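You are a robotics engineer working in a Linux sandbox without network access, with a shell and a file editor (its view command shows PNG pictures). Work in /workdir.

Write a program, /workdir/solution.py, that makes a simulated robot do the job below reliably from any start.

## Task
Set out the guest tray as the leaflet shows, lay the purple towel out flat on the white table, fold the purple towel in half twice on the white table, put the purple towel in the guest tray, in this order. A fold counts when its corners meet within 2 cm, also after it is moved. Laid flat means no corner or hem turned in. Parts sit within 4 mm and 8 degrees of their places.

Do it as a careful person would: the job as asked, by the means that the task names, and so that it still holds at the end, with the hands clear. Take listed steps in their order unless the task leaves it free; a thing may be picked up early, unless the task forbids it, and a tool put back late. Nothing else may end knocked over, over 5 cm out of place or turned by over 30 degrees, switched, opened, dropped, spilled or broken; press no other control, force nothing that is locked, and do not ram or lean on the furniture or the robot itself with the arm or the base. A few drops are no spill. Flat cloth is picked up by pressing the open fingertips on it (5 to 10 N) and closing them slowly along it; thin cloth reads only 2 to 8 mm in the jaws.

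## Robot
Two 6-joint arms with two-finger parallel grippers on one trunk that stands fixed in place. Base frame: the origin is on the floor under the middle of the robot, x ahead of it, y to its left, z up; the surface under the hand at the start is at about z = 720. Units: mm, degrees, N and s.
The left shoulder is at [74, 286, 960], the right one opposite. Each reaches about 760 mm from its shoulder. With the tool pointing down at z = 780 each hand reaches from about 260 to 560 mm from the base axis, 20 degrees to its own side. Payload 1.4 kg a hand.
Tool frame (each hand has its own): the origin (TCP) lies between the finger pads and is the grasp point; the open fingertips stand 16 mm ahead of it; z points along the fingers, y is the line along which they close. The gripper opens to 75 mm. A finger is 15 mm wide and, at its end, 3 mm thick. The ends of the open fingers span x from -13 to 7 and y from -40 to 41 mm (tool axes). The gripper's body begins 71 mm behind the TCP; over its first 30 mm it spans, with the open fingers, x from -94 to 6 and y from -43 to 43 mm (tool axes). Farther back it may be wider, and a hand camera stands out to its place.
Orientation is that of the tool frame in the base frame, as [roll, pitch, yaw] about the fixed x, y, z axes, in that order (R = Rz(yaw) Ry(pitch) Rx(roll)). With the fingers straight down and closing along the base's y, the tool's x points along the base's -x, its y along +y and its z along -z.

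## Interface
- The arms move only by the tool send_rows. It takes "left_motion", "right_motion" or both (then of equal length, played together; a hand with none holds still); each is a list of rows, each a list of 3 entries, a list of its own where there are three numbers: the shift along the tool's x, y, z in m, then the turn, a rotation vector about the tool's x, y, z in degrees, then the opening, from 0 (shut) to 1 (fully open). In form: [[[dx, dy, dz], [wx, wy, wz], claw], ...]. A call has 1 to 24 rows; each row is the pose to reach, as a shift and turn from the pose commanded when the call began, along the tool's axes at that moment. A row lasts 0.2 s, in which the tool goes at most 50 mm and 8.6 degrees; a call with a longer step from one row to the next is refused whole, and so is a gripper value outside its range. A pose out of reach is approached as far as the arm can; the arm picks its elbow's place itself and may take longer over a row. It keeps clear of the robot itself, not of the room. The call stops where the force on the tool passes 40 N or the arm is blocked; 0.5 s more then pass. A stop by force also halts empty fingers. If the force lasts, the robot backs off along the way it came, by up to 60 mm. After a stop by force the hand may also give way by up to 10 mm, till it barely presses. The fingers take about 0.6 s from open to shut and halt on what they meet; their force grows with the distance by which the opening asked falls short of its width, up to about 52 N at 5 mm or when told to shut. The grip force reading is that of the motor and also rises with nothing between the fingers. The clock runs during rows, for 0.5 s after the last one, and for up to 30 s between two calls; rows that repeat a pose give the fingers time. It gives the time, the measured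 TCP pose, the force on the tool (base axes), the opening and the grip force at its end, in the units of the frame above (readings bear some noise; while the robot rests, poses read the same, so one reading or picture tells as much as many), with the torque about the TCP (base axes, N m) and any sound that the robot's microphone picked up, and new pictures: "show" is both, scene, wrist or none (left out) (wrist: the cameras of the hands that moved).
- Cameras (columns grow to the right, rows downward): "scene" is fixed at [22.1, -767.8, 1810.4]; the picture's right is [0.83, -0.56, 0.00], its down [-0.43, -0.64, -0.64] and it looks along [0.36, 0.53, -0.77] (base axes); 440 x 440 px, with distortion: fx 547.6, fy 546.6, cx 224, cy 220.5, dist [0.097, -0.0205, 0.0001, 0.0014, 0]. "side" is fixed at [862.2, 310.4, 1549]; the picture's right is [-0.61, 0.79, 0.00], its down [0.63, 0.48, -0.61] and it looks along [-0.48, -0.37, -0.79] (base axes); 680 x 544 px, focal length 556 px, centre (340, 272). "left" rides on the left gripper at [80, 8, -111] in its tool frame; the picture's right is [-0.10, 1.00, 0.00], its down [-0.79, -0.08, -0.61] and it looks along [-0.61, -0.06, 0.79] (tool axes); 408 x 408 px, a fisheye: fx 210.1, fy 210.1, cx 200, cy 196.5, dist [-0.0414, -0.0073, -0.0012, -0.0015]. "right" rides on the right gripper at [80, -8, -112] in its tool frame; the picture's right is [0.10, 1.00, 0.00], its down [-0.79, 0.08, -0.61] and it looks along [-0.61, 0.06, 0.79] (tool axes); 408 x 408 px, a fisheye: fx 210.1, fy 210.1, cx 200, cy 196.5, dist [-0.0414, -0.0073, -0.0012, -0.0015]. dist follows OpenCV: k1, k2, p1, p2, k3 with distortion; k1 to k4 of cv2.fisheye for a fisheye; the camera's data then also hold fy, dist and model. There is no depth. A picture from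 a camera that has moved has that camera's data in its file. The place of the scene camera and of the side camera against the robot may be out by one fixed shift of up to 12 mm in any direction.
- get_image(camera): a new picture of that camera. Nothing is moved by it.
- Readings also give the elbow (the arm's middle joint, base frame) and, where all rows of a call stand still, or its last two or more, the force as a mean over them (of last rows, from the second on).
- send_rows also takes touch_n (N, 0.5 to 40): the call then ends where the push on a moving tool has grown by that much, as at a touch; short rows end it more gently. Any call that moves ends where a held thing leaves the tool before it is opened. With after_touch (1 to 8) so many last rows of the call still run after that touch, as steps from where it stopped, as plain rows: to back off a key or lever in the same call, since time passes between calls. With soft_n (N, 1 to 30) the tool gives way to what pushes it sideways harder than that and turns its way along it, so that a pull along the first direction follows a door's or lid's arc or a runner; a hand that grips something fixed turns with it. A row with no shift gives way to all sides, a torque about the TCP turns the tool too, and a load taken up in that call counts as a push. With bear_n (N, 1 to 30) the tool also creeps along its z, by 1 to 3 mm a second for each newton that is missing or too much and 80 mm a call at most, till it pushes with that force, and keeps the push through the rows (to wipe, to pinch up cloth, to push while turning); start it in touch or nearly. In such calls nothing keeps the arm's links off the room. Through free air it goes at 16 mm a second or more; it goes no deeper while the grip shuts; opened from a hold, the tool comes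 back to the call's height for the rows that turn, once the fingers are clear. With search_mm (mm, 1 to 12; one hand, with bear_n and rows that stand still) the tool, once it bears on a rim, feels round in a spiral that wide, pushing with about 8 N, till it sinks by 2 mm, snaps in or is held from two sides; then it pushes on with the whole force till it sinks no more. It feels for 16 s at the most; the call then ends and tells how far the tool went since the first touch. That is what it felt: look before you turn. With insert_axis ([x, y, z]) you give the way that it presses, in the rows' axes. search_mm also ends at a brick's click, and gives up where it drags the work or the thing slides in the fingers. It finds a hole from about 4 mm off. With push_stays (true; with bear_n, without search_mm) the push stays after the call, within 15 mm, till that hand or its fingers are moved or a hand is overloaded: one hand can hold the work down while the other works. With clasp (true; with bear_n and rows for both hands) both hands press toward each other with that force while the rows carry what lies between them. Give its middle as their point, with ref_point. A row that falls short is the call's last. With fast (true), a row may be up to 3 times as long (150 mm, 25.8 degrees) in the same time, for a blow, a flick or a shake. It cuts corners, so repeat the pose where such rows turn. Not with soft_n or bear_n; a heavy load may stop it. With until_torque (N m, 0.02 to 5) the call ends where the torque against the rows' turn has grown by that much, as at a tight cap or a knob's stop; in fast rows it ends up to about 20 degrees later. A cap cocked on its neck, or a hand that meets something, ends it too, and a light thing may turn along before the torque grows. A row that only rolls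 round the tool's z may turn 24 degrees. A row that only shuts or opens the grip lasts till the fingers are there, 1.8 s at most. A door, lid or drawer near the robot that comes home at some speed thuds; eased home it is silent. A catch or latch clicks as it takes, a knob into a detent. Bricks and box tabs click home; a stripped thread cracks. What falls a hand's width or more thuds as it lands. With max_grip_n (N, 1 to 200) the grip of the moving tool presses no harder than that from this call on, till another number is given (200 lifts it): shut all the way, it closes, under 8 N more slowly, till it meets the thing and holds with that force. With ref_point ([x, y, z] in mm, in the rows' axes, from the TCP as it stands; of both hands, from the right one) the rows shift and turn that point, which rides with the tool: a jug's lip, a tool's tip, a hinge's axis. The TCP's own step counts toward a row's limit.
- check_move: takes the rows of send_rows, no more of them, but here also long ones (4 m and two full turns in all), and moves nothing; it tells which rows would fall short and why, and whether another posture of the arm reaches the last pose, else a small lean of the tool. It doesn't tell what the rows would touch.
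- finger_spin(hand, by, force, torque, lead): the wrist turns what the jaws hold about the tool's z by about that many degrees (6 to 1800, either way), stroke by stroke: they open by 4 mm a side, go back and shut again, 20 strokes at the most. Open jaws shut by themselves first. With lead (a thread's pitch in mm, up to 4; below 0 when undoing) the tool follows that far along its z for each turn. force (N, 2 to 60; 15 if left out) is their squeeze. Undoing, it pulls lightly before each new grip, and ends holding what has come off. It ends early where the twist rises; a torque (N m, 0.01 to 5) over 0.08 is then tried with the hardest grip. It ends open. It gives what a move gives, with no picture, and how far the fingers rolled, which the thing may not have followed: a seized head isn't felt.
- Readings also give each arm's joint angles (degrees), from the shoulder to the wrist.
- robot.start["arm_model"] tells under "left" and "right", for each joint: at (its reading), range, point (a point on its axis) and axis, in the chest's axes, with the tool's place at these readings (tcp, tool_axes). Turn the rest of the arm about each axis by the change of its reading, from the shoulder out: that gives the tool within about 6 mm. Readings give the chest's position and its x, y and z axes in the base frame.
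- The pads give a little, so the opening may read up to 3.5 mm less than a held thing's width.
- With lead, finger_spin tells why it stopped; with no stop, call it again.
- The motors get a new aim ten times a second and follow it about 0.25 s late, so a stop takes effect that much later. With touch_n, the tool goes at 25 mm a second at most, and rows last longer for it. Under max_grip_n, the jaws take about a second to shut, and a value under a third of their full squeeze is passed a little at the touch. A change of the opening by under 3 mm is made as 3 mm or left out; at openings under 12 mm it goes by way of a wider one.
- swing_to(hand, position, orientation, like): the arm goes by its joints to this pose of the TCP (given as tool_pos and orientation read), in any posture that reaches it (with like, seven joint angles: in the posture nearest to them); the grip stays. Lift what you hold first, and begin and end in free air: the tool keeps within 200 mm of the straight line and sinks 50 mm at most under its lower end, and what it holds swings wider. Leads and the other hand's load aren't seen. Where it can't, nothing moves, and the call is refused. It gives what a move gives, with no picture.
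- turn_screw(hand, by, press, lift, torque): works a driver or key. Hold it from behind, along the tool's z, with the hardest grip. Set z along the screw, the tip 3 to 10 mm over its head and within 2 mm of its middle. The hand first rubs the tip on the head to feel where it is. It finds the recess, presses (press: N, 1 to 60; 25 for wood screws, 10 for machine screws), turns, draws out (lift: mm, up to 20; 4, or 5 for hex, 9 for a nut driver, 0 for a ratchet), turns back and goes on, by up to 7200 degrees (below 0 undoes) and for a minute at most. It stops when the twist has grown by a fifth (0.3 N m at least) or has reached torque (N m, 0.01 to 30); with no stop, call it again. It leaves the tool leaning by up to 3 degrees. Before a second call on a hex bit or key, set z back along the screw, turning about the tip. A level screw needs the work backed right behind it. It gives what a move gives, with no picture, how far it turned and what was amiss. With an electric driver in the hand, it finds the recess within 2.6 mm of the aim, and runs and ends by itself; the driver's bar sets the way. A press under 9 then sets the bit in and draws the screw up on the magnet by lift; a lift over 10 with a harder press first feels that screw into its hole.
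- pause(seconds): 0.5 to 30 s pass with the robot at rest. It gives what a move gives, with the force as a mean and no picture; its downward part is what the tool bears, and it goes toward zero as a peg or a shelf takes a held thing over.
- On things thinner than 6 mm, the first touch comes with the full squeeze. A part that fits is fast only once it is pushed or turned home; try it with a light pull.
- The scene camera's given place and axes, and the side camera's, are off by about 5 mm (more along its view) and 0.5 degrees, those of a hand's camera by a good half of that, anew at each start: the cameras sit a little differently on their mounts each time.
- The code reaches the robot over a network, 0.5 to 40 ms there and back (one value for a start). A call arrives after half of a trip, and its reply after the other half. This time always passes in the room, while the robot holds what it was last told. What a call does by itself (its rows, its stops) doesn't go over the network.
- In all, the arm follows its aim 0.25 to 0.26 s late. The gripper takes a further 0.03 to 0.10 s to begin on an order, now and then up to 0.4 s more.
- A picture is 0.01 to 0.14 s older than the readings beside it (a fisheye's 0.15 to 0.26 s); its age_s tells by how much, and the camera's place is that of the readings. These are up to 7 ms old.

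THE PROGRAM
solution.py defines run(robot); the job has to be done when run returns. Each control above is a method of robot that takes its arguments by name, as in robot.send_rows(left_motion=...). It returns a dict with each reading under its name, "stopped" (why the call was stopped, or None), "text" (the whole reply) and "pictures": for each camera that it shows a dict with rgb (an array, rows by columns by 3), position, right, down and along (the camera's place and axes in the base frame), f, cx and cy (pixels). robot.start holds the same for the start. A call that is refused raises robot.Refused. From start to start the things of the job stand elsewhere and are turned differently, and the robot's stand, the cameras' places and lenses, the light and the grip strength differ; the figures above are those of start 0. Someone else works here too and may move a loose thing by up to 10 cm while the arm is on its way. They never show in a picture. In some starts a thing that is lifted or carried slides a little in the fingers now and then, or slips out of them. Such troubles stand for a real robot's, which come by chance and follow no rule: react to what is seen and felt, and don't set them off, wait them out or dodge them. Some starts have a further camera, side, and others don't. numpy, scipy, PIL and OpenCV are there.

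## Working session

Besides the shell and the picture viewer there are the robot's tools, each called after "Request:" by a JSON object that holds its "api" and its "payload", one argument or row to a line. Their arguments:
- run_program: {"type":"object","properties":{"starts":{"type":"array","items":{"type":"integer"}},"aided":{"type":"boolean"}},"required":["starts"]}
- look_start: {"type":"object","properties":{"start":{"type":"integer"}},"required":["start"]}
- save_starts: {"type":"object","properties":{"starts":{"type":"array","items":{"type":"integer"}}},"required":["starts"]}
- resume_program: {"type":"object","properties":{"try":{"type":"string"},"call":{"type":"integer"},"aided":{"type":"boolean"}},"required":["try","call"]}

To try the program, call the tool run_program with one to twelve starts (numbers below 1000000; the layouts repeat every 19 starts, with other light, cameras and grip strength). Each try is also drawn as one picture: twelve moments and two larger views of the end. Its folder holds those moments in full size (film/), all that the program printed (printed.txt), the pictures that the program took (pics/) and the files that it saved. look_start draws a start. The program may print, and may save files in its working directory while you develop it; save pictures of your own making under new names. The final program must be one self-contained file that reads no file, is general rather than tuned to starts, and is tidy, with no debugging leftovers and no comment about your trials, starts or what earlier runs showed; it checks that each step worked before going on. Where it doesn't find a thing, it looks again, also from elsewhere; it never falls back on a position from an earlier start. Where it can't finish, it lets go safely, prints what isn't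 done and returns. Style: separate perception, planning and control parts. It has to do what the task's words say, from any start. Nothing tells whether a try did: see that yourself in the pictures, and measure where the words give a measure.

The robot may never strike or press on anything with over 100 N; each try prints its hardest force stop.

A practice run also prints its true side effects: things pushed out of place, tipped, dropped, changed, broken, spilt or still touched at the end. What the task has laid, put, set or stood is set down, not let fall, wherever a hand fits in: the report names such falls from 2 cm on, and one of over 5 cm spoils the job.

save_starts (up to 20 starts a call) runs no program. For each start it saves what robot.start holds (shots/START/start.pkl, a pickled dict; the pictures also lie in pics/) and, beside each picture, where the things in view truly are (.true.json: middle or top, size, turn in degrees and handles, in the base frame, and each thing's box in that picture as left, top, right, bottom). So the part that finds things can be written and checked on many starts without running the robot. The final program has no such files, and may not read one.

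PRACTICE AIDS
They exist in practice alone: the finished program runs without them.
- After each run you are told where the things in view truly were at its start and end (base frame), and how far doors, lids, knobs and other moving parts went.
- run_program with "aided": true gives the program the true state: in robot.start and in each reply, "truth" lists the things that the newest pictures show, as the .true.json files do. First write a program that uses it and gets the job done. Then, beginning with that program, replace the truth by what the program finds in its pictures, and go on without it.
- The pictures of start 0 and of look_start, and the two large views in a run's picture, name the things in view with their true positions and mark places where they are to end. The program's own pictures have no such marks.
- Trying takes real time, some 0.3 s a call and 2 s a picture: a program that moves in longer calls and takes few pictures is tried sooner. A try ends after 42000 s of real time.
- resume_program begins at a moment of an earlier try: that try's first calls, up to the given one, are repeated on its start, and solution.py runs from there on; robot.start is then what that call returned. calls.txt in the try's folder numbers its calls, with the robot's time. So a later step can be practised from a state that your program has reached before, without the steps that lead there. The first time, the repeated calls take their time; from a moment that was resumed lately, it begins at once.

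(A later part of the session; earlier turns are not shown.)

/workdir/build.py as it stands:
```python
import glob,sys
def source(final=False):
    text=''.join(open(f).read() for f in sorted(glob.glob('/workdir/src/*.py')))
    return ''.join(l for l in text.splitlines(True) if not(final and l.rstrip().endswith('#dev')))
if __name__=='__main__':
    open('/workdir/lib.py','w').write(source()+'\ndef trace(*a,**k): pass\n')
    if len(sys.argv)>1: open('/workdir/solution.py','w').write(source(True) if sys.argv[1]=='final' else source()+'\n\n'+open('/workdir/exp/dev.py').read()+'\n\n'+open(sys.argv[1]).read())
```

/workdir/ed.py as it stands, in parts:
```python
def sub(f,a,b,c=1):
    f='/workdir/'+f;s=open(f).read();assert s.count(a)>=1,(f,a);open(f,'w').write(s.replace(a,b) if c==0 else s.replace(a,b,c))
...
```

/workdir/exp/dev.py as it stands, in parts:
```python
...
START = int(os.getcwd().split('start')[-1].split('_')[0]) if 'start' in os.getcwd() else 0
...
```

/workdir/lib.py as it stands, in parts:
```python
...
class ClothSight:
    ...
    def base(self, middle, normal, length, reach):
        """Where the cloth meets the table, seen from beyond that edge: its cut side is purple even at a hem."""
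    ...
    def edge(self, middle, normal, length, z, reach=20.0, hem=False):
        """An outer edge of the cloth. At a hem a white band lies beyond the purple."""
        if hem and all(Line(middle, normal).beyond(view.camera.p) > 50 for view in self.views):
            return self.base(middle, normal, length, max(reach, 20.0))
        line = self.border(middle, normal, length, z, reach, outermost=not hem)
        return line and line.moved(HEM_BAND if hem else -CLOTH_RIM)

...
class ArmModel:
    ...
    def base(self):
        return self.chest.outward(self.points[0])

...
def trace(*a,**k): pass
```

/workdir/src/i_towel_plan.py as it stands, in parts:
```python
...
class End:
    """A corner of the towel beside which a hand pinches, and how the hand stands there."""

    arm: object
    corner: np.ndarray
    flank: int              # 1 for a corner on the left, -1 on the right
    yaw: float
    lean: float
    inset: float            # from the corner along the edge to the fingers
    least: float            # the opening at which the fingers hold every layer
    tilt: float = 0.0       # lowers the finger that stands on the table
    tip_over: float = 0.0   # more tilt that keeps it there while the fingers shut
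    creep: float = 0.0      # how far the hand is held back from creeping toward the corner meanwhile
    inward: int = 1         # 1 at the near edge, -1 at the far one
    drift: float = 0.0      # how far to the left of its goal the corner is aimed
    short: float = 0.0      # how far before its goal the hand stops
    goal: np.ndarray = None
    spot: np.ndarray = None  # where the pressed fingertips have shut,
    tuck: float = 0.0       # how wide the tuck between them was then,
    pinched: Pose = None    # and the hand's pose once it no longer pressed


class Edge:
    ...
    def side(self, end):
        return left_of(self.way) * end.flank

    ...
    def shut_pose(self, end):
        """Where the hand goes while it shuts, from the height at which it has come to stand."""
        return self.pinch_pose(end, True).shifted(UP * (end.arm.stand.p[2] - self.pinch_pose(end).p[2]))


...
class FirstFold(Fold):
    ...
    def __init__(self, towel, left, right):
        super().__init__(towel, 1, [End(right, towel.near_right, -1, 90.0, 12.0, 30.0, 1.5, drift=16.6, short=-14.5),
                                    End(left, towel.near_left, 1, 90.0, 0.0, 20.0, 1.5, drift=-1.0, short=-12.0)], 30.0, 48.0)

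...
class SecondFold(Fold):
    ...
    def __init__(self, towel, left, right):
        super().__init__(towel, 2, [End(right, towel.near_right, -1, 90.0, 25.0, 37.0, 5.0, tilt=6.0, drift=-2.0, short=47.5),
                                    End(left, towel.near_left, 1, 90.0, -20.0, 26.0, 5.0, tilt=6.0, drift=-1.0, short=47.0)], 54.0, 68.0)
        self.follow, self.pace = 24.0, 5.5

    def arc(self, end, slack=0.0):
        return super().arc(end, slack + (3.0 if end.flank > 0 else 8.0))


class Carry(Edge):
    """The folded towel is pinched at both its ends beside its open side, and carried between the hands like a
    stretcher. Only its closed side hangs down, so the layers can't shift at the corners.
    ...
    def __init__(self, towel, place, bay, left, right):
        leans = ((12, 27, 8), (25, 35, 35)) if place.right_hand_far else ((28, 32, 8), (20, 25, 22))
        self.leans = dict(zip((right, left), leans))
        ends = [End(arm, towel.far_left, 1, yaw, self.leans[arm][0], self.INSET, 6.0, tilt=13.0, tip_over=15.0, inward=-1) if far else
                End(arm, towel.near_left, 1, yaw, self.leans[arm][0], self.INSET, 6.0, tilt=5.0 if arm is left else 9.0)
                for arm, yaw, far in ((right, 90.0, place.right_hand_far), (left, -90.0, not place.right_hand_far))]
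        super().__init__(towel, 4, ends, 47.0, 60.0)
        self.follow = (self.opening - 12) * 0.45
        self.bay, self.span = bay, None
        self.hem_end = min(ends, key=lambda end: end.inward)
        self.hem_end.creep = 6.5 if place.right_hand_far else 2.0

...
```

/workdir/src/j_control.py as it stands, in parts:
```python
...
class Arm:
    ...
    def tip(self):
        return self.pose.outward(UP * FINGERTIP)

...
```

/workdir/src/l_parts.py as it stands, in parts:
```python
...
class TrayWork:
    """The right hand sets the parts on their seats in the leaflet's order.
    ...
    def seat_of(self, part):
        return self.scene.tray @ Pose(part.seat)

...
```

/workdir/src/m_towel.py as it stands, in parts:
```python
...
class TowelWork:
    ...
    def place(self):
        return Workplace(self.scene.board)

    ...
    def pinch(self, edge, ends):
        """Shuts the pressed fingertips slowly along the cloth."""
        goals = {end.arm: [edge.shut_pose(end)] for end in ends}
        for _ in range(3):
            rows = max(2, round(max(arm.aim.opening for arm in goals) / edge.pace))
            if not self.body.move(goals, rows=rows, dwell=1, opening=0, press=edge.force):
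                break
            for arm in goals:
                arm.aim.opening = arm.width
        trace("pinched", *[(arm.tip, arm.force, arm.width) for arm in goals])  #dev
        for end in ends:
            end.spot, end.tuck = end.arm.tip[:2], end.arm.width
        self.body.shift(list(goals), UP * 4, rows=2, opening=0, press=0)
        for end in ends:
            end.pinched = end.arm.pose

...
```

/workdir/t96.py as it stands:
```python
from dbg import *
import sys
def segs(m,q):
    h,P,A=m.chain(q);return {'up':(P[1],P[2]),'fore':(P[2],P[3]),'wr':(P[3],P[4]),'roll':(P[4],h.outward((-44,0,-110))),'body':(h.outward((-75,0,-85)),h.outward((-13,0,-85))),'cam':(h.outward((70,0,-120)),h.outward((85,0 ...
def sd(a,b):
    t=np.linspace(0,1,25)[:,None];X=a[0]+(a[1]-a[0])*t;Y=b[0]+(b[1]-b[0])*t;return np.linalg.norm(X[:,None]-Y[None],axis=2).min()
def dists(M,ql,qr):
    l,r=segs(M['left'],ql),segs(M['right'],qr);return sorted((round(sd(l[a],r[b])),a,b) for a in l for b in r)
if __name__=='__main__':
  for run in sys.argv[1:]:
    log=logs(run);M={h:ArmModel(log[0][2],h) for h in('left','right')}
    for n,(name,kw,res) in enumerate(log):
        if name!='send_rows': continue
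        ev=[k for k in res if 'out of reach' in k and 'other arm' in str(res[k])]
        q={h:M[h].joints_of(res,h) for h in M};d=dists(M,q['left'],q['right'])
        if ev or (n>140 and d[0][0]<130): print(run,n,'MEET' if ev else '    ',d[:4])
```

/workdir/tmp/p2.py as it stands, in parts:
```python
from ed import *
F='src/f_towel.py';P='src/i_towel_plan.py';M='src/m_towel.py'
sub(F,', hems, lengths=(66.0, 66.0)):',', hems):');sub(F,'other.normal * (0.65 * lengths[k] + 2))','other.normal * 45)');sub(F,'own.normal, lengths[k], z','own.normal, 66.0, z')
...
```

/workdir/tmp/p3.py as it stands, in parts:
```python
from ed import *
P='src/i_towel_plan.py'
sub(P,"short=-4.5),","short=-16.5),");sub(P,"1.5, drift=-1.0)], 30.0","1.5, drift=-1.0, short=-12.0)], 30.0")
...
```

```bash
cd /workdir; python - <<'E'
from ed import *
f='src/i_towel_plan.py'
sub(f,'''    tuck: float = 0.0       # how wide the tuck between them was then,
''','''    tuck: float = 0.0       # how wide the tuck between them was then,
    crept: float = 0.0      # how far they had crept away from the corner along the edge,
''')
sub(f,'drift=16.6','drift=15.6')
sub(f,'drift=-2.0, short=47.5','drift=-2.0, short=53.7')
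sub(f,'drift=-1.0, short=47.0','drift=-1.0, short=46.0')
sub(f,'''        self.follow, self.pace = 24.0, 5.5

''','''        self.follow, self.pace = 24.0, 5.5

    def raised(self, middle):
        """The tauter the upper hem, the farther the right hand creeps as it shuts, and the shorter the outer layer falls."""
        self.ends[0].short -= 1.7 * np.clip(self.ends[0].crept, 1.0, 10.0)
        return super().raised(middle)

''')
sub(f,'6.5 if place.right_hand_far','8.5 if place.right_hand_far')
f='src/m_towel.py'
sub(f,'''        goals = {end.arm: [edge.shut_pose(end)] for end in ends}
''','''        goals, stood = {end.arm: [edge.shut_pose(end)] for end in ends}, {end: end.arm.tip[:2] for end in ends}
''')
sub(f,'''            end.spot, end.tuck = end.arm.tip[:2], end.arm.width
''','''            end.spot, end.tuck = end.arm.tip[:2], end.arm.width
            end.crept = (stood[end] - end.spot) @ edge.side(end)
''')
E
cat src/z_run.py src/k_scene.py; sed -n 1,68p src/j_control.py; sed -n 114,173p src/j_control.py
```

```text
# =============================================================================
# The job as a whole
# =============================================================================


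def run(robot):
    body = Body(robot)
    scene = Scene(body)
    tray, towel = TrayWork(body, scene), TowelWork(body, scene)
    steps = [("finding the tray", scene.get_ready, None),
             ("setting out the tray", tray.set_out, tray.let_go),
             ("laying the towel flat", towel.lay_flat, towel.let_go),
             ("folding the towel twice", towel.fold_twice, towel.let_go),
             ("putting the towel in the tray", towel.put_in_tray, towel.let_go),
             ("checking the tray", tray.set_out, tray.let_go)]
    for done, (name, step, let_go) in enumerate(steps):
        try:
            step()
        except (Trouble, robot.Refused) as trouble:
            print(f"Stopped at {name}: {trouble}. Not done: {', '.join(name for name, _, _ in steps[done:])}.")
            trace("STOPPED", name, trouble)  #dev
            with contextlib.suppress(Trouble, robot.Refused):
                if let_go:
                    let_go()
            return
    print("The tray is set out, and the towel lies folded in it.")


# =============================================================================
# The job: finding the tray, and teaching each arm where it truly is
# =============================================================================

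# Places from the tray's middle, heights, yaws and leans; the last two of each hand are spares.
TEACHING_STATIONS = {
    "left": ((-20, 150, 890, -70, 10), (70, 130, 860, -20, 15), (20, 110, 900, 50, 0), (0, 170, 930, -40, 15), (0, 150, 900, 10, 0)),
    "right": ((0, -120, 930, 0, 10), (0, -60, 880, -60, 0), (20, 0, 880, 30, 20), (-30, 130, 880, 80, 25), (0, 0, 940, 0, 0), (0, -80, 900, 45, 10)),
}


class Scene:
    """Where the tray and its board are. Every picture that shows the tray refines the model of its arm."""

    def __init__(self, body):
        self.body = body
        self.tray = self.board = None
        self.bay_taken = False

    def look(self, arm):
        view = arm.picture()
        fit = fit_tray(view, self.tray, vec(3, 3, 3, 0.6, 0.6, 0.6), (5, 3, 2, 2))
        if fit.share < 0.4 and fit.agreeing < 150 and self._find_moved_tray(view):
            return view
        if fit.agreeing > 45 and fit.share > 0.4:
            view.camera = view.camera.nudged(fit.values)
            arm.model.learn(arm.joints, arm.mount, view.camera, fit.information)
        return view

    def _find_moved_tray(self, view):
        rough = search_tray(view, self.tray.yaw + np.arange(-30.0, 31.0, 5.0))
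        if rough is None:
            return False
        fit = fit_tray(view, rough, vec(15, 15, 1, 0.2, 0.2, 4), (10, 7, 5, 3, 2, 2))
        if fit.agreeing < 150 or fit.share < 0.6:
            return False
        tray = view.camera @ view.camera.nudged(fit.values).inverse() @ rough
        self.tray = on_floor(tray.outward(UP * TRAY_TOP), tray.yaw)
        return True

    def sight_tray(self, arm):
        """Teaches an arm that may still be far off; tells whether its picture showed the tray."""
        view = arm.picture()
        arm.learn_mount(view)
        tray = self.tray or search_tray(view)
        if tray is None:
            return False
        for start in (view.camera, match_tray_area(view, tray)):
            view.camera = start
            for reaches in ((12, 9, 7, 5, 3, 2), (4, 3, 2, 2)):
                fit = fit_tray(view, tray, vec(60, 60, 60, 10, 10, 10), reaches)
                view.camera = view.camera.nudged(fit.values)
            if fit.agreeing > 130 and fit.share > 0.55:
                if self.tray is None:
                    self.tray, self.board = tray, tray @ on_floor(BOARD_MIDDLE)
                arm.model.learn(arm.joints, arm.mount, view.camera, fit.information)
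                return True
        return False

    def find_tray(self):
        left, right = self.body.left, self.body.right
        if self.sight_tray(left) or self.sight_tray(right):
            return
        for y in (-200.0, -350.0, -80.0):
            right.move(Pose((380, y, 980), hand_axes()), dwell=2)
            if self.sight_tray(right):
                return
        raise Trouble("the tray isn't found")

    def teach(self, arm):
        """Shows the tray to the hand's camera in several postures."""
        stations, seen = TEACHING_STATIONS[arm.side], 0
        for x, y, z, yaw, lean in stations:
            pose = in_reach(arm.model, self.tray.p + vec(x, y, z), yaw, lean)
            if arm.model.room(pose) > 2:
                arm.move(pose, dwell=2)
                seen += self.sight_tray(arm)
            if seen == len(stations) - 2:
                break
        if seen < 2:
            raise Trouble(f"the {arm.side} hand's camera doesn't show the tray clearly")

    def get_ready(self):
        left = self.body.left
        self.find_tray()
        self.teach(left)
        left.move(in_reach(left.model, (330, max(self.tray.p[1] + 450, 250), 930), 0.0, 10.0))
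        self.teach(self.body.right)
        self.centre_on_robot()

    def centre_on_robot(self):
        """The tray was first placed by an arm that hadn't been taught; it is where both shoulders come out right."""
        models = [self.body.left.model, self.body.right.model]
        for _ in range(12):
            shift = -np.mean([model.errors[9:12] for model in models], axis=0) * vec(1, 1, 0)
            self.tray, self.board = self.tray.shifted(shift), self.board.shifted(shift)
            for model in models:
                model.shift_sightings(shift)


# =============================================================================
# Control: moving the true hands through the world
# =============================================================================

MOST_ROWS = 24
JOINT_STEP = vec(7.5, 7.5, 7.5, 7.5, 7.5, 10.0)


class Trouble(Exception):
    """A step did not work."""


def in_steps(starts, waypoints, stride, swing, least=1):
    """Poses for one row each, taking several hands together in straight lines through their waypoints."""
    rows = []
    for goals in waypoints:
        steps = [start.step_to(goal) for start, goal in zip(starts, goals)]
        count = max(least, *[math.ceil(max(norm(step[:3]) / stride, norm(step[3:]) / swing)) for step in steps])
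        rows += [[start.blend(goal, (k + 1) / count) for start, goal in zip(starts, goals)] for k in range(count)]
        starts = goals
    return rows


@dataclass
class Aim:
    """What an arm is told: the pose as its motors read it, the opening, and how hard the fingertips press down.

    `wish` is the true pose that this is meant to bring about, `slack` the side of its friction that each joint
    is on, and `spare` what else its aim needs to be ahead of it.
    """

    pose: Pose
    opening: float
    press: float = 0.0
    wish: Pose = None
    slack: np.ndarray = 0.0
    spare: np.ndarray = 0.0
    rows: int = 1


class Body:
    """The robot's controls, with its latest readings."""

    def __init__(self, robot):
        self.robot = robot
        self.left, self.right = Arm(self, "left"), Arm(self, "right")
        self.take(robot.start)

    def take(self, readings):
        self.readings = readings
        for arm in (self.left, self.right):
            arm.joints = arm.model.joints_of(readings, arm.side)
            arm.width = float(readings[arm.side + "_gripper_width"])
            arm.force = np.array(readings[arm.side + "_force"], float)

    def send(self, aims, **options):
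        """Sends {arm: [aim for each row]}; gives why the call ended early, or None."""
        motions = {arm.side + "_motion": arm.rows_for(own) for arm, own in aims.items()}
        self.take(self.robot.send_rows(**motions, **options))
        ended = self.readings["stopped"] or next((key for key in self.readings if "out of reach" in key), None)
        for arm, own in aims.items():
            arm.aim = own[-1]
            if ended:
                arm.aim = Aim(read_pose(self.readings, arm.side), own[-1].opening)
        return ended

    def pause(self, seconds):
        self.take(self.robot.pause(seconds=seconds))


class Arm:
    """One arm, spoken to in poses of its true hand in the world."""

    def __init__(self, body, side):
        start = body.robot.start
        self.body, self.side = body, side
        self.model = ArmModel(start, side)
        self.given_mount = read_pose(start, side).inverse() @ camera_pose(start["pictures"][side])
        self.mount = self.given_mount
        self.mount_errors, self.whites = [], []
        self.joints = self.width = self.force = None
        self.aim = Aim(read_pose(start, side), FULL_OPENING)

    @property
    def pose(self):
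        return self.model.true_chain(self.joints)[0]

    @property
    def tip(self):
        return self.pose.outward(UP * FINGERTIP)

    @property
    def stand(self):
        """Where the next move starts. Pressed fingertips stick, so their place tells little about the aim."""
        return self.aim.wish if self.aim.press else self.pose

    def aims_for(self, wishes):
        """Aims that take the true hand from where it is through these (pose, opening, press).

        Each joint keeps the lead that its aim has over it in free air. The lead is changed by what
        friction takes where the joint turns back, and by what the joint gives under the press.
        """
        model, joints, slack, spare = self.model, self.joints, self.aim.slack, self.aim.spare
        if self.aim.press:
            joints = self._joints_for(self.aim.wish, joints)
        else:
            told = model.solve(self.aim.pose, joints, model.chain)
            spare = 0.0 if told is None else told - joints - model.lead(joints, slack, 0.0)
        aims = []
        for pose, opening, press in wishes:
            before, joints = joints, self._joints_for(pose, joints)
            slack = np.clip(slack + (joints - before) / 0.15, -1, 1)
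            told = model.chain(joints + spare + model.lead(joints, slack, press))[0]
            rows = int(np.max(np.abs(joints - before) / JOINT_STEP) + 0.9) or 1
            aims.append(Aim(told, opening, press, pose, slack, spare, rows))
        return aims

    def _joints_for(self, pose, near):
        """Where the arm is too short for the pose, the hand leans outward till it gets there."""
        outward = direction(heading(pose.p - self.model.base))
        for lean in range(0, 50, 2):
            joints = self.model.solve(Pose(pose.p, turn(vec(outward[1], -outward[0], 0) * lean) @ pose.R), near)
            if joints is not None and self.model.to_stops(joints)[2:4].min() > 1.0:
                return joints
        raise Trouble(f"the {self.side} hand can't reach {np.round(pose.p)}")
```

```bash
cd /workdir; cat > exp/e43.py <<'E'
_check = TrayWork.check_seat; _done = []
def check_seat(w, part):
    _check(w, part)
    want = {247: 'soap', 251: 'soap', 257: 'soap', 249: 'lid', 255: 'lid'}.get(START)
    if part.name == want and not _done:
        _done.append(1); w.placed.remove(part.base); trace('FORCED', part.base.name)
        if want == 'lid': part.base.pose = w.seat_of(part.base)
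TrayWork.check_seat = check_seat
E
python build.py exp/e43.py; python dry.py 0 3 5 | grep -E "=====|CRASH|TROUBLE|STOPPED|DONE"
```

```text
===== 0
#380 t=477 w=63 DONE
===== 3
#377 t=479 w=56 DONE
===== 5
#394 t=501 w=65 DONE
```

Request:
{"api": "run_program", "payload": {
  "starts": [247,248,249,250,251,254,255,257,259,260,261,263],
  "aided": true
}}

```text
start 247: the program ran to its end; ended at 777 s after 460 calls; force stops 0; side effects: none; picture: runs/054_start247/film.png
truly, at the start (base frame, mm): small shampoo bottle middle [465.0, -385.0, 770.0], turned -83.0 degrees; small conditioner bottle middle [530.0, -315.0, 770.0], turned -84.0 degrees; small body wash bottle middle [530.0, -385.0, 770.0], turned -97.0 degrees; small lotion bottle middle [465.0, -315.0, 770.0], turned -97.0 degrees; china soap dish middle [375.0, -323.0, 736.0], turned -88.0 degrees; guest soap middle [290.0, -395.0, 739.0], turned -92.0 degrees; cotton pad jar middle [387.0, -403.0, 756.0], turned -90.0 degrees; wooden jar lid middle [278.0, -320.0, 737.0], turned -88.0 degrees; purple towel middle [584.0, 277.0, 733.0], its own corners [[713.0, 147.0, 727.0], [669.0, 414.0, 723.0], [427.0, 391.0, 725.0], [495.0, 143.0, 723.0]], 53% lying open; white table top [615.0, -260.0, 720.0], turned -90.0 degrees; guest tray top [405.0, -55.0, 734.0], turned -90.0 degrees; bamboo guest tray middle [405.0, -112.0, 741.0], turned -90.0 degrees; green work board middle [395.0, -190.0, 724.0], turned -90.0 degrees
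truly, at the end (base frame, mm): small shampoo bottle middle [500.0, -173.0, 776.0], turned -169.0 degrees; small conditioner bottle middle [437.0, -174.0, 776.0], turned -49.0 degrees; small body wash bottle middle [372.0, -173.0, 776.0], turned -86.0 degrees; small lotion bottle middle [309.0, -174.0, 776.0], turned -11.0 degrees; china soap dish middle [342.0, -227.0, 742.0], turned -90.0 degrees; guest soap middle [341.0, -227.0, 750.0], turned -90.0 degrees; cotton pad jar middle [468.0, -226.0, 762.0], turned -157.0 degrees; wooden jar lid middle [468.0, -226.0, 792.0], turned -165.0 degrees; purple towel middle [407.0, -57.0, 747.0], its own corners [[498.0, 1.0, 758.0], [501.0, 12.0, 737.0], [498.0, 9.0, 743.0], [496.0, 19.0, 748.0]], 26% lying open; white table top [615.0, -260.0, 720.0], turned -90.0 degrees; guest tray top [405.0, -55.0, 734.0], turned -90.0 degrees; green work board middle [395.0, -190.0, 724.0], turned -90.0 degrees; bamboo guest tray middle [405.0, -112.0, 741.0], turned -90.0 degrees; guest tray leaflet middle [755.0, -262.0, 853.0], turned -97.0 degrees
Trying again: the soap dish isn't where it was.
The tray is set out, and the towel lies folded in it.

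start 248: the program ran to its end; ended at 684 s after 416 calls; force stops 0; side effects: none; picture: runs/054_start248/film.png
truly, at the start (base frame, mm): small shampoo bottle middle [420.0, -409.0, 770.0], turned 45.0 degrees; small conditioner bottle middle [495.0, -301.0, 770.0], turned 177.0 degrees; small body wash bottle middle [480.0, -385.0, 770.0], turned -97.0 degrees; small lotion bottle middle [396.0, -299.0, 770.0], turned -4.0 degrees; china soap dish middle [325.0, -323.0, 736.0], turned -88.0 degrees; guest soap middle [240.0, -395.0, 739.0], turned -92.0 degrees; cotton pad jar middle [337.0, -403.0, 756.0], turned -90.0 degrees; wooden jar lid middle [228.0, -320.0, 737.0], turned -88.0 degrees; purple towel middle [547.0, 276.0, 733.0], its own corners [[581.0, 96.0, 727.0], [695.0, 342.0, 723.0], [482.0, 459.0, 725.0], [399.0, 215.0, 723.0]], 54% lying open; white table top [565.0, -260.0, 720.0], turned -90.0 degrees; guest tray top [355.0, -55.0, 734.0], turned -90.0 degrees; green work board middle [345.0, -190.0, 724.0], turned -90.0 degrees; bamboo guest tray middle [355.0, -112.0, 741.0], turned -90.0 degrees; guest tray leaflet middle [648.0, -135.0, 853.0], turned -89.0 degrees
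truly, at the end (base frame, mm): small shampoo bottle middle [450.0, -173.0, 776.0], turned 160.0 degrees; small conditioner bottle middle [387.0, -173.0, 776.0], turned -91.0 degrees; small body wash bottle middle [323.0, -173.0, 776.0], turned -32.0 degrees; small lotion bottle middle [258.0, -174.0, 776.0], turned 151.0 degrees; china soap dish middle [291.0, -226.0, 742.0], turned -90.0 degrees; guest soap middle [291.0, -226.0, 750.0], turned -90.0 degrees; cotton pad jar middle [418.0, -226.0, 762.0], turned -139.0 degrees; wooden jar lid middle [418.0, -226.0, 792.0], turned 136.0 degrees; purple towel middle [361.0, -57.0, 747.0], its own corners [[452.0, 8.0, 757.0], [458.0, 5.0, 737.0], [453.0, 10.0, 741.0], [450.0, 17.0, 748.0]], 26% lying open; white table top [565.0, -260.0, 720.0], turned -90.0 degrees; guest tray top [355.0, -55.0, 734.0], turned -90.0 degrees; green work board middle [345.0, -190.0, 724.0], turned -90.0 degrees; bamboo guest tray middle [355.0, -112.0, 741.0], turned -90.0 degrees; guest tray leaflet middle [648.0, -135.0, 853.0], turned -89.0 degrees
The tray is set out, and the towel lies folded in it.

start 249: the program ran to its end; ended at 1201 s after 734 calls; force stops 0; side effects: none; picture: runs/054_start249/film.png
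truly, at the start (base frame, mm): small shampoo bottle middle [415.0, -435.0, 770.0], turned -83.0 degrees; small conditioner bottle middle [488.0, -356.0, 770.0], turned -94.0 degrees; small body wash bottle middle [480.0, -435.0, 770.0], turned -97.0 degrees; small lotion bottle middle [415.0, -365.0, 770.0], turned -97.0 degrees; china soap dish middle [325.0, -373.0, 736.0], turned -88.0 degrees; guest soap middle [240.0, -445.0, 739.0], turned -92.0 degrees; cotton pad jar middle [354.0, -460.0, 756.0], turned -68.0 degrees; wooden jar lid middle [228.0, -370.0, 737.0], turned -88.0 degrees; purple towel middle [569.0, 234.0, 733.0], its own corners [[618.0, 57.0, 727.0], [711.0, 312.0, 723.0], [489.0, 411.0, 725.0], [426.0, 160.0, 723.0]], 54% lying open; white table top [565.0, -310.0, 720.0], turned -90.0 degrees; guest tray top [355.0, -105.0, 734.0], turned -90.0 degrees; bamboo guest tray middle [355.0, -162.0, 741.0], turned -90.0 degrees; green work board middle [345.0, -240.0, 724.0], turned -90.0 degrees
truly, at the end (base frame, mm): small shampoo bottle middle [451.0, -223.0, 776.0], turned -26.0 degrees; small conditioner bottle middle [388.0, -223.0, 776.0], turned -79.0 degrees; small body wash bottle middle [324.0, -223.0, 776.0], turned 59.0 degrees; small lotion bottle middle [259.0, -223.0, 776.0], turned -92.0 degrees; china soap dish middle [291.0, -275.0, 742.0], turned -90.0 degrees; guest soap middle [289.0, -276.0, 750.0], turned -90.0 degrees; cotton pad jar middle [419.0, -274.0, 762.0], turned -128.0 degrees; wooden jar lid middle [418.0, -274.0, 792.0], turned 106.0 degrees; purple towel middle [364.0, -101.0, 748.0], its own corners [[446.0, -33.0, 755.0], [451.0, -31.0, 737.0], [445.0, -28.0, 741.0], [447.0, -27.0, 749.0]], 25%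 lying open; white table top [565.0, -310.0, 720.0], turned -90.0 degrees; guest tray top [355.0, -105.0, 734.0], turned -90.0 degrees; green work board middle [345.0, -240.0, 724.0], turned -90.0 degrees; bamboo guest tray middle [355.0, -162.0, 741.0], turned -90.0 degrees; guest tray leaflet middle [666.0, -341.0, 853.0], turned -91.0 degrees
Trying again: the shampoo bottle isn't seen to sit in its place.
Trying again: the soap isn't seen to sit in its place.
Trying again: the lid doesn't go into its place.
The tray is set out, and the towel lies folded in it.

start 250: the program ran to its end; ended at 645 s after 406 calls; force stops 0; side effects: none; picture: runs/054_start250/film.png
truly, at the start (base frame, mm): small shampoo bottle middle [415.0, -535.0, 770.0], turned -83.0 degrees; small conditioner bottle middle [472.0, -473.0, 770.0], turned -117.0 degrees; small body wash bottle middle [494.0, -548.0, 770.0], turned 58.0 degrees; small lotion bottle middle [415.0, -465.0, 770.0], turned -97.0 degrees; china soap dish middle [325.0, -473.0, 736.0], turned -88.0 degrees; guest soap middle [240.0, -545.0, 739.0], turned -92.0 degrees; cotton pad jar middle [308.0, -548.0, 756.0], turned 90.0 degrees; wooden jar lid middle [228.0, -470.0, 737.0], turned -88.0 degrees; purple towel middle [564.0, 101.0, 733.0], its own corners [[630.0, -70.0, 727.0], [698.0, 193.0, 723.0], [467.0, 269.0, 725.0], [429.0, 14.0, 723.0]], 54% lying open; white table top [565.0, -410.0, 720.0], turned -90.0 degrees; guest tray top [355.0, -205.0, 734.0], turned -90.0 degrees; bamboo guest tray middle [355.0, -262.0, 741.0], turned -90.0 degrees; green work board middle [345.0, -340.0, 724.0], turned -90.0 degrees
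truly, at the end (base frame, mm): small shampoo bottle middle [450.0, -323.0, 776.0], turned 9.0 degrees; small conditioner bottle middle [387.0, -322.0, 776.0], turned 161.0 degrees; small body wash bottle middle [322.0, -322.0, 776.0], turned -124.0 degrees; small lotion bottle middle [258.0, -323.0, 776.0], turned -70.0 degrees; china soap dish middle [291.0, -375.0, 742.0], turned -90.0 degrees; guest soap middle [291.0, -374.0, 750.0], turned -91.0 degrees; cotton pad jar middle [419.0, -376.0, 762.0], turned 56.0 degrees; wooden jar lid middle [419.0, -376.0, 792.0], turned -113.0 degrees; purple towel middle [364.0, -202.0, 748.0], its own corners [[456.0, -139.0, 754.0], [452.0, -130.0, 737.0], [451.0, -138.0, 743.0], [454.0, -132.0, 748.0]], 25% lying open; white table top [565.0, -410.0, 720.0], turned -90.0 degrees; guest tray top [355.0, -205.0, 734.0], turned -90.0 degrees; green work board middle [345.0, -340.0, 724.0], turned -90.0 degrees; bamboo guest tray middle [355.0, -262.0, 741.0], turned -90.0 degrees; guest tray leaflet middle [680.0, -424.0, 853.0], turned -94.0 degrees
The tray is set out, and the towel lies folded in it.

start 251: the program ran to its end; ended at 1075 s after 632 calls; force stops 0; side effects: none; picture: runs/054_start251/film.png
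truly, at the start (base frame, mm): small shampoo bottle middle [416.0, -413.0, 770.0], turned -79.0 degrees; small conditioner bottle middle [493.0, -369.0, 770.0], turned -118.0 degrees; small body wash bottle middle [480.0, -435.0, 770.0], turned -97.0 degrees; small lotion bottle middle [415.0, -365.0, 770.0], turned -97.0 degrees; china soap dish middle [325.0, -373.0, 736.0], turned -88.0 degrees; guest soap middle [240.0, -445.0, 739.0], turned -92.0 degrees; cotton pad jar middle [337.0, -453.0, 756.0], turned -90.0 degrees; wooden jar lid middle [228.0, -370.0, 737.0], turned -88.0 degrees; purple towel middle [539.0, 226.0, 733.0], its own corners [[567.0, 45.0, 727.0], [689.0, 288.0, 723.0], [479.0, 411.0, 725.0], [389.0, 170.0, 723.0]], 54% lying open; white table top [565.0, -310.0, 720.0], turned -90.0 degrees; guest tray top [355.0, -105.0, 734.0], turned -90.0 degrees; bamboo guest tray middle [355.0, -162.0, 741.0], turned -90.0 degrees; green work board middle [345.0, -240.0, 724.0], turned -90.0 degrees
truly, at the end (base frame, mm): small shampoo bottle middle [450.0, -222.0, 776.0], turned -76.0 degrees; small conditioner bottle middle [388.0, -222.0, 776.0], turned 161.0 degrees; small body wash bottle middle [322.0, -222.0, 776.0], turned -75.0 degrees; small lotion bottle middle [259.0, -223.0, 776.0], turned 16.0 degrees; china soap dish middle [291.0, -276.0, 742.0], turned -90.0 degrees; guest soap middle [291.0, -276.0, 750.0], turned -89.0 degrees; cotton pad jar middle [418.0, -275.0, 762.0], turned -141.0 degrees; wooden jar lid middle [418.0, -275.0, 792.0], turned 135.0 degrees; purple towel middle [355.0, -109.0, 747.0], its own corners [[462.0, -81.0, 746.0], [456.0, -84.0, 737.0], [455.0, -75.0, 741.0], [455.0, -35.0, 737.0]], 27%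 lying open; white table top [565.0, -310.0, 720.0], turned -90.0 degrees; guest tray top [355.0, -104.0, 734.0], turned -90.0 degrees; green work board middle [345.0, -240.0, 724.0], turned -90.0 degrees; bamboo guest tray middle [355.0, -161.0, 741.0], turned -90.0 degrees; guest tray leaflet middle [692.0, -210.0, 853.0], turned -85.0 degrees
Trying again: the conditioner bottle doesn't go into its place.
Trying again: the lotion bottle has slipped out of the fingers.
Trying again: the lotion bottle isn't seen to sit in its place.
The tray is set out, and the towel lies folded in it.

start 254: the program ran to its end; ended at 700 s after 413 calls; force stops 0; side effects: none; picture: runs/054_start254/film.png
truly, at the start (base frame, mm): small shampoo bottle middle [402.0, -365.0, 770.0], turned -173.0 degrees; small conditioner bottle middle [480.0, -265.0, 770.0], turned -84.0 degrees; small body wash bottle middle [480.0, -335.0, 770.0], turned -97.0 degrees; small lotion bottle middle [415.0, -265.0, 770.0], turned -97.0 degrees; china soap dish middle [325.0, -273.0, 736.0], turned -88.0 degrees; guest soap middle [240.0, -345.0, 739.0], turned -92.0 degrees; cotton pad jar middle [337.0, -353.0, 756.0], turned -90.0 degrees; wooden jar lid middle [228.0, -270.0, 737.0], turned -88.0 degrees; purple towel middle [464.0, 329.0, 733.0], its own corners [[498.0, 149.0, 727.0], [612.0, 396.0, 723.0], [398.0, 512.0, 725.0], [316.0, 268.0, 723.0]], 54% lying open; white table top [565.0, -210.0, 720.0], turned -90.0 degrees; guest tray top [355.0, -5.0, 734.0], turned -90.0 degrees; bamboo guest tray middle [355.0, -62.0, 741.0], turned -90.0 degrees; green work board middle [345.0, -140.0, 724.0], turned -90.0 degrees
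truly, at the end (base frame, mm): small shampoo bottle middle [450.0, -123.0, 776.0], turned -100.0 degrees; small conditioner bottle middle [387.0, -123.0, 776.0], turned -57.0 degrees; small body wash bottle middle [323.0, -124.0, 776.0], turned 57.0 degrees; small lotion bottle middle [258.0, -123.0, 776.0], turned -10.0 degrees; china soap dish middle [291.0, -176.0, 742.0], turned 90.0 degrees; guest soap middle [291.0, -174.0, 750.0], turned -91.0 degrees; cotton pad jar middle [418.0, -175.0, 762.0], turned -152.0 degrees; wooden jar lid middle [418.0, -175.0, 792.0], turned 136.0 degrees; purple towel middle [360.0, -4.0, 748.0], its own corners [[442.0, 68.0, 759.0], [451.0, 64.0, 737.0], [447.0, 65.0, 743.0], [444.0, 72.0, 749.0]], 25% lying open; white table top [565.0, -210.0, 720.0], turned -90.0 degrees; guest tray top [355.0, -5.0, 734.0], turned -90.0 degrees; green work board middle [345.0, -140.0, 724.0], turned -90.0 degrees; bamboo guest tray middle [355.0, -62.0, 741.0], turned -90.0 degrees; guest tray leaflet middle [671.0, -221.0, 853.0], turned -104.0 degrees
The tray is set out, and the towel lies folded in it.

start 255: the program ran to its end; ended at 953 s after 571 calls; force stops 0; side effects: none; picture: runs/054_start255/film.png
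truly, at the start (base frame, mm): small shampoo bottle middle [415.0, -435.0, 770.0], turned -83.0 degrees; small conditioner bottle middle [480.0, -365.0, 770.0], turned -84.0 degrees; small body wash bottle middle [480.0, -435.0, 770.0], turned -97.0 degrees; small lotion bottle middle [415.0, -365.0, 770.0], turned -97.0 degrees; china soap dish middle [325.0, -373.0, 736.0], turned -88.0 degrees; guest soap middle [266.0, -464.0, 739.0], turned 86.0 degrees; cotton pad jar middle [337.0, -453.0, 756.0], turned -90.0 degrees; wooden jar lid middle [228.0, -370.0, 737.0], turned -88.0 degrees; purple towel middle [510.0, 218.0, 733.0], its own corners [[566.0, 43.0, 727.0], [649.0, 301.0, 723.0], [423.0, 392.0, 725.0], [370.0, 139.0, 723.0]], 54% lying open; white table top [565.0, -310.0, 720.0], turned -90.0 degrees; guest tray top [355.0, -105.0, 734.0], turned -90.0 degrees; bamboo guest tray middle [355.0, -162.0, 741.0], turned -90.0 degrees; green work board middle [345.0, -240.0, 724.0], turned -90.0 degrees
truly, at the end (base frame, mm): small shampoo bottle middle [451.0, -223.0, 776.0], turned 52.0 degrees; small conditioner bottle middle [387.0, -223.0, 776.0], turned -148.0 degrees; small body wash bottle middle [322.0, -223.0, 776.0], turned 64.0 degrees; small lotion bottle middle [258.0, -223.0, 776.0], turned -89.0 degrees; china soap dish middle [292.0, -276.0, 742.0], turned -90.0 degrees; guest soap middle [292.0, -276.0, 750.0], turned 94.0 degrees; cotton pad jar middle [419.0, -275.0, 762.0], turned -144.0 degrees; wooden jar lid middle [419.0, -275.0, 792.0], turned 129.0 degrees; purple towel middle [362.0, -99.0, 747.0], its own corners [[466.0, -44.0, 758.0], [465.0, -49.0, 737.0], [462.0, -50.0, 742.0], [459.0, -32.0, 750.0]], 26% lying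 open; white table top [565.0, -310.0, 720.0], turned -90.0 degrees; guest tray top [355.0, -105.0, 734.0], turned -90.0 degrees; green work board middle [345.0, -240.0, 724.0], turned -90.0 degrees; bamboo guest tray middle [355.0, -162.0, 741.0], turned -90.0 degrees; guest tray leaflet middle [675.0, -307.0, 853.0], turned -103.0 degrees
Trying again: the jar isn't where it was.
Trying again: these aren't found: jar.
The tray is set out, and the towel lies folded in it.

start 257: the program ran to its end; ended at 761 s after 486 calls; force stops 0; side effects: none; picture: runs/054_start257/film.png
truly, at the start (base frame, mm): small shampoo bottle middle [421.0, -505.0, 770.0], turned -33.0 degrees; small conditioner bottle middle [480.0, -415.0, 770.0], turned -84.0 degrees; small body wash bottle middle [480.0, -485.0, 770.0], turned -97.0 degrees; small lotion bottle middle [415.0, -415.0, 770.0], turned -97.0 degrees; china soap dish middle [325.0, -423.0, 736.0], turned -88.0 degrees; guest soap middle [240.0, -495.0, 739.0], turned -92.0 degrees; cotton pad jar middle [337.0, -503.0, 756.0], turned -90.0 degrees; wooden jar lid middle [228.0, -420.0, 737.0], turned -88.0 degrees; purple towel middle [490.0, 188.0, 733.0], its own corners [[517.0, 7.0, 727.0], [640.0, 249.0, 723.0], [431.0, 374.0, 725.0], [340.0, 132.0, 723.0]], 54% lying open; guest tray top [355.0, -155.0, 734.0], turned -90.0 degrees; bamboo guest tray middle [355.0, -212.0, 741.0], turned -90.0 degrees; green work board middle [345.0, -290.0, 724.0], turned -90.0 degrees
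truly, at the end (base frame, mm): small shampoo bottle middle [450.0, -273.0, 776.0], turned -4.0 degrees; small conditioner bottle middle [386.0, -273.0, 776.0], turned -49.0 degrees; small body wash bottle middle [322.0, -273.0, 776.0], turned -155.0 degrees; small lotion bottle middle [258.0, -273.0, 776.0], turned -72.0 degrees; china soap dish middle [291.0, -325.0, 742.0], turned -90.0 degrees; guest soap middle [290.0, -326.0, 750.0], turned -92.0 degrees; cotton pad jar middle [418.0, -325.0, 762.0], turned -143.0 degrees; wooden jar lid middle [417.0, -325.0, 792.0], turned 154.0 degrees; purple towel middle [360.0, -147.0, 747.0], its own corners [[457.0, -81.0, 754.0], [453.0, -92.0, 737.0], [451.0, -86.0, 742.0], [455.0, -84.0, 747.0]], 25% lying open; white table top [565.0, -360.0, 720.0], turned -90.0 degrees; guest tray top [355.0, -155.0, 734.0], turned -90.0 degrees; green work board middle [345.0, -290.0, 724.0], turned -90.0 degrees; bamboo guest tray middle [355.0, -212.0, 741.0], turned -90.0 degrees; guest tray leaflet middle [639.0, -300.0, 853.0], turned -88.0 degrees
The tray is set out, and the towel lies folded in it.

start 259: the program ran to its end; ended at 771 s after 423 calls; force stops 0; side effects: none; picture: runs/054_start259/film.png
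truly, at the start (base frame, mm): small shampoo bottle middle [407.0, -429.0, 770.0], turned -24.0 degrees; small conditioner bottle middle [475.0, -351.0, 770.0], turned 54.0 degrees; small body wash bottle middle [480.0, -435.0, 770.0], turned -97.0 degrees; small lotion bottle middle [415.0, -365.0, 770.0], turned -97.0 degrees; china soap dish middle [325.0, -373.0, 736.0], turned -88.0 degrees; guest soap middle [240.0, -445.0, 739.0], turned -92.0 degrees; cotton pad jar middle [337.0, -453.0, 756.0], turned -90.0 degrees; wooden jar lid middle [228.0, -370.0, 737.0], turned -88.0 degrees; purple towel middle [529.0, 217.0, 733.0], its own corners [[585.0, 42.0, 727.0], [668.0, 300.0, 723.0], [442.0, 391.0, 725.0], [389.0, 138.0, 723.0]], 54% lying open; white table top [565.0, -310.0, 720.0], turned -90.0 degrees; guest tray top [355.0, -105.0, 734.0], turned -90.0 degrees; bamboo guest tray middle [355.0, -162.0, 741.0], turned -90.0 degrees; green work board middle [345.0, -240.0, 724.0], turned -90.0 degrees
truly, at the end (base frame, mm): small shampoo bottle middle [451.0, -224.0, 776.0], turned 156.0 degrees; small conditioner bottle middle [387.0, -224.0, 776.0], turned 82.0 degrees; small body wash bottle middle [323.0, -224.0, 776.0], turned 56.0 degrees; small lotion bottle middle [259.0, -224.0, 776.0], turned 16.0 degrees; china soap dish middle [292.0, -276.0, 742.0], turned -90.0 degrees; guest soap middle [290.0, -276.0, 750.0], turned -90.0 degrees; cotton pad jar middle [418.0, -275.0, 762.0], turned -157.0 degrees; wooden jar lid middle [418.0, -275.0, 792.0], turned 145.0 degrees; purple towel middle [360.0, -100.0, 747.0], its own corners [[447.0, -32.0, 755.0], [452.0, -35.0, 737.0], [447.0, -29.0, 740.0], [452.0, -32.0, 748.0]], 26% lying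 open; white table top [565.0, -310.0, 720.0], turned -90.0 degrees; guest tray top [355.0, -105.0, 734.0], turned -90.0 degrees; guest tray leaflet middle [651.0, -344.0, 853.0], turned -91.0 degrees; green work board middle [345.0, -240.0, 724.0], turned -90.0 degrees; bamboo guest tray middle [355.0, -162.0, 741.0], turned -90.0 degrees
The tray is set out, and the towel lies folded in it.

start 260: the program ran to its end; ended at 647 s after 400 calls; force stops 0; side effects: none; picture: runs/054_start260/film.png
truly, at the start (base frame, mm): small shampoo bottle middle [415.0, -435.0, 770.0], turned -83.0 degrees; small conditioner bottle middle [480.0, -365.0, 770.0], turned -84.0 degrees; small body wash bottle middle [486.0, -448.0, 770.0], turned 113.0 degrees; small lotion bottle middle [415.0, -365.0, 770.0], turned -97.0 degrees; china soap dish middle [325.0, -373.0, 736.0], turned -88.0 degrees; guest soap middle [240.0, -445.0, 739.0], turned -92.0 degrees; cotton pad jar middle [337.0, -453.0, 756.0], turned -90.0 degrees; wooden jar lid middle [228.0, -370.0, 737.0], turned -88.0 degrees; purple towel middle [470.0, 229.0, 733.0], its own corners [[501.0, 48.0, 727.0], [619.0, 293.0, 723.0], [407.0, 413.0, 725.0], [321.0, 170.0, 723.0]], 54% lying open; white table top [565.0, -310.0, 720.0], turned -90.0 degrees; guest tray top [355.0, -105.0, 734.0], turned -90.0 degrees; bamboo guest tray middle [355.0, -162.0, 741.0], turned -90.0 degrees; green work board middle [345.0, -240.0, 724.0], turned -90.0 degrees
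truly, at the end (base frame, mm): small shampoo bottle middle [450.0, -223.0, 776.0], turned -57.0 degrees; small conditioner bottle middle [387.0, -224.0, 776.0], turned -62.0 degrees; small body wash bottle middle [322.0, -224.0, 776.0], turned -173.0 degrees; small lotion bottle middle [259.0, -224.0, 776.0], turned -91.0 degrees; china soap dish middle [291.0, -275.0, 742.0], turned -90.0 degrees; guest soap middle [290.0, -277.0, 750.0], turned -89.0 degrees; cotton pad jar middle [419.0, -275.0, 762.0], turned -142.0 degrees; wooden jar lid middle [419.0, -275.0, 792.0], turned 140.0 degrees; purple towel middle [359.0, -96.0, 749.0], its own corners [[445.0, -29.0, 766.0], [458.0, -38.0, 737.0], [445.0, -38.0, 743.0], [451.0, -29.0, 753.0]], 25% lying open; white table top [565.0, -310.0, 720.0], turned -90.0 degrees; guest tray top [355.0, -105.0, 734.0], turned -90.0 degrees; green work board middle [345.0, -240.0, 724.0], turned -90.0 degrees; bamboo guest tray middle [355.0, -162.0, 741.0], turned -90.0 degrees; guest tray leaflet middle [685.0, -329.0, 853.0], turned -79.0 degrees
The tray is set out, and the towel lies folded in it.

start 261: the program ran to its end; ended at 690 s after 431 calls; force stops 0; side effects: none; picture: runs/054_start261/film.png
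truly, at the start (base frame, mm): small shampoo bottle middle [415.0, -435.0, 770.0], turned -83.0 degrees; small conditioner bottle middle [473.0, -402.0, 770.0], turned 173.0 degrees; small body wash bottle middle [472.0, -470.0, 770.0], turned -104.0 degrees; small lotion bottle middle [415.0, -365.0, 770.0], turned -97.0 degrees; china soap dish middle [325.0, -373.0, 736.0], turned -88.0 degrees; guest soap middle [258.0, -442.0, 739.0], turned 81.0 degrees; cotton pad jar middle [337.0, -453.0, 756.0], turned -90.0 degrees; wooden jar lid middle [228.0, -370.0, 737.0], turned -88.0 degrees; purple towel middle [519.0, 215.0, 733.0], its own corners [[580.0, 42.0, 727.0], [655.0, 303.0, 723.0], [426.0, 386.0, 725.0], [382.0, 131.0, 723.0]], 54% lying open; white table top [565.0, -310.0, 720.0], turned -90.0 degrees; guest tray top [355.0, -105.0, 734.0], turned -90.0 degrees; bamboo guest tray middle [355.0, -162.0, 741.0], turned -90.0 degrees; green work board middle [345.0, -240.0, 724.0], turned -90.0 degrees
truly, at the end (base frame, mm): small shampoo bottle middle [450.0, -223.0, 776.0], turned 89.0 degrees; small conditioner bottle middle [386.0, -222.0, 776.0], turned -100.0 degrees; small body wash bottle middle [322.0, -223.0, 776.0], turned -99.0 degrees; small lotion bottle middle [258.0, -223.0, 776.0], turned -81.0 degrees; china soap dish middle [292.0, -275.0, 742.0], turned -91.0 degrees; guest soap middle [290.0, -276.0, 750.0], turned 90.0 degrees; cotton pad jar middle [418.0, -276.0, 762.0], turned -130.0 degrees; wooden jar lid middle [418.0, -276.0, 792.0], turned -124.0 degrees; purple towel middle [361.0, -105.0, 747.0], its own corners [[457.0, -50.0, 769.0], [452.0, -55.0, 737.0], [454.0, -42.0, 749.0], [455.0, -34.0, 756.0]], 26%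 lying open; white table top [565.0, -310.0, 720.0], turned -90.0 degrees; guest tray top [355.0, -105.0, 734.0], turned -90.0 degrees; green work board middle [345.0, -240.0, 724.0], turned -90.0 degrees; bamboo guest tray middle [355.0, -162.0, 741.0], turned -90.0 degrees; guest tray leaflet middle [674.0, -218.0, 853.0], turned -103.0 degrees
Trying again: the soap has slipped out of the fingers.
The tray is set out, and the towel lies folded in it.

start 263: the program ran to its end; ended at 704 s after 430 calls; force stops 0; side effects: none; picture: runs/054_start263/film.png
truly, at the start (base frame, mm): small shampoo bottle middle [415.0, -335.0, 770.0], turned -83.0 degrees; small conditioner bottle middle [494.0, -282.0, 770.0], turned -4.0 degrees; small body wash bottle middle [480.0, -335.0, 770.0], turned -97.0 degrees; small lotion bottle middle [415.0, -265.0, 770.0], turned -97.0 degrees; china soap dish middle [325.0, -273.0, 736.0], turned -88.0 degrees; guest soap middle [240.0, -345.0, 739.0], turned -92.0 degrees; cotton pad jar middle [337.0, -353.0, 756.0], turned -90.0 degrees; wooden jar lid middle [228.0, -270.0, 737.0], turned -88.0 degrees; purple towel middle [537.0, 313.0, 733.0], its own corners [[638.0, 160.0, 727.0], [647.0, 431.0, 723.0], [405.0, 456.0, 725.0], [424.0, 199.0, 723.0]], 55% lying open; white table top [565.0, -210.0, 720.0], turned -90.0 degrees; guest tray top [355.0, -5.0, 734.0], turned -90.0 degrees; green work board middle [345.0, -140.0, 724.0], turned -90.0 degrees; bamboo guest tray middle [355.0, -62.0, 741.0], turned -90.0 degrees; guest tray leaflet middle [700.0, -156.0, 853.0], turned -93.0 degrees
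truly, at the end (base frame, mm): small shampoo bottle middle [451.0, -124.0, 776.0], turned 5.0 degrees; small conditioner bottle middle [386.0, -123.0, 776.0], turned -79.0 degrees; small body wash bottle middle [322.0, -123.0, 776.0], turned 54.0 degrees; small lotion bottle middle [258.0, -123.0, 776.0], turned -10.0 degrees; china soap dish middle [291.0, -177.0, 742.0], turned -90.0 degrees; guest soap middle [291.0, -176.0, 750.0], turned 90.0 degrees; cotton pad jar middle [419.0, -175.0, 762.0], turned -153.0 degrees; wooden jar lid middle [418.0, -174.0, 792.0], turned 146.0 degrees; purple towel middle [363.0, -6.0, 747.0], its own corners [[454.0, 56.0, 757.0], [460.0, 60.0, 737.0], [455.0, 60.0, 743.0], [453.0, 69.0, 753.0]], 26% lying open; white table top [565.0, -210.0, 720.0], turned -90.0 degrees; guest tray top [355.0, -5.0, 734.0], turned -90.0 degrees; green work board middle [345.0, -140.0, 724.0], turned -90.0 degrees; bamboo guest tray middle [355.0, -62.0, 741.0], turned -90.0 degrees; guest tray leaflet middle [700.0, -156.0, 853.0], turned -93.0 degrees
The tray is set out, and the towel lies folded in it.
```

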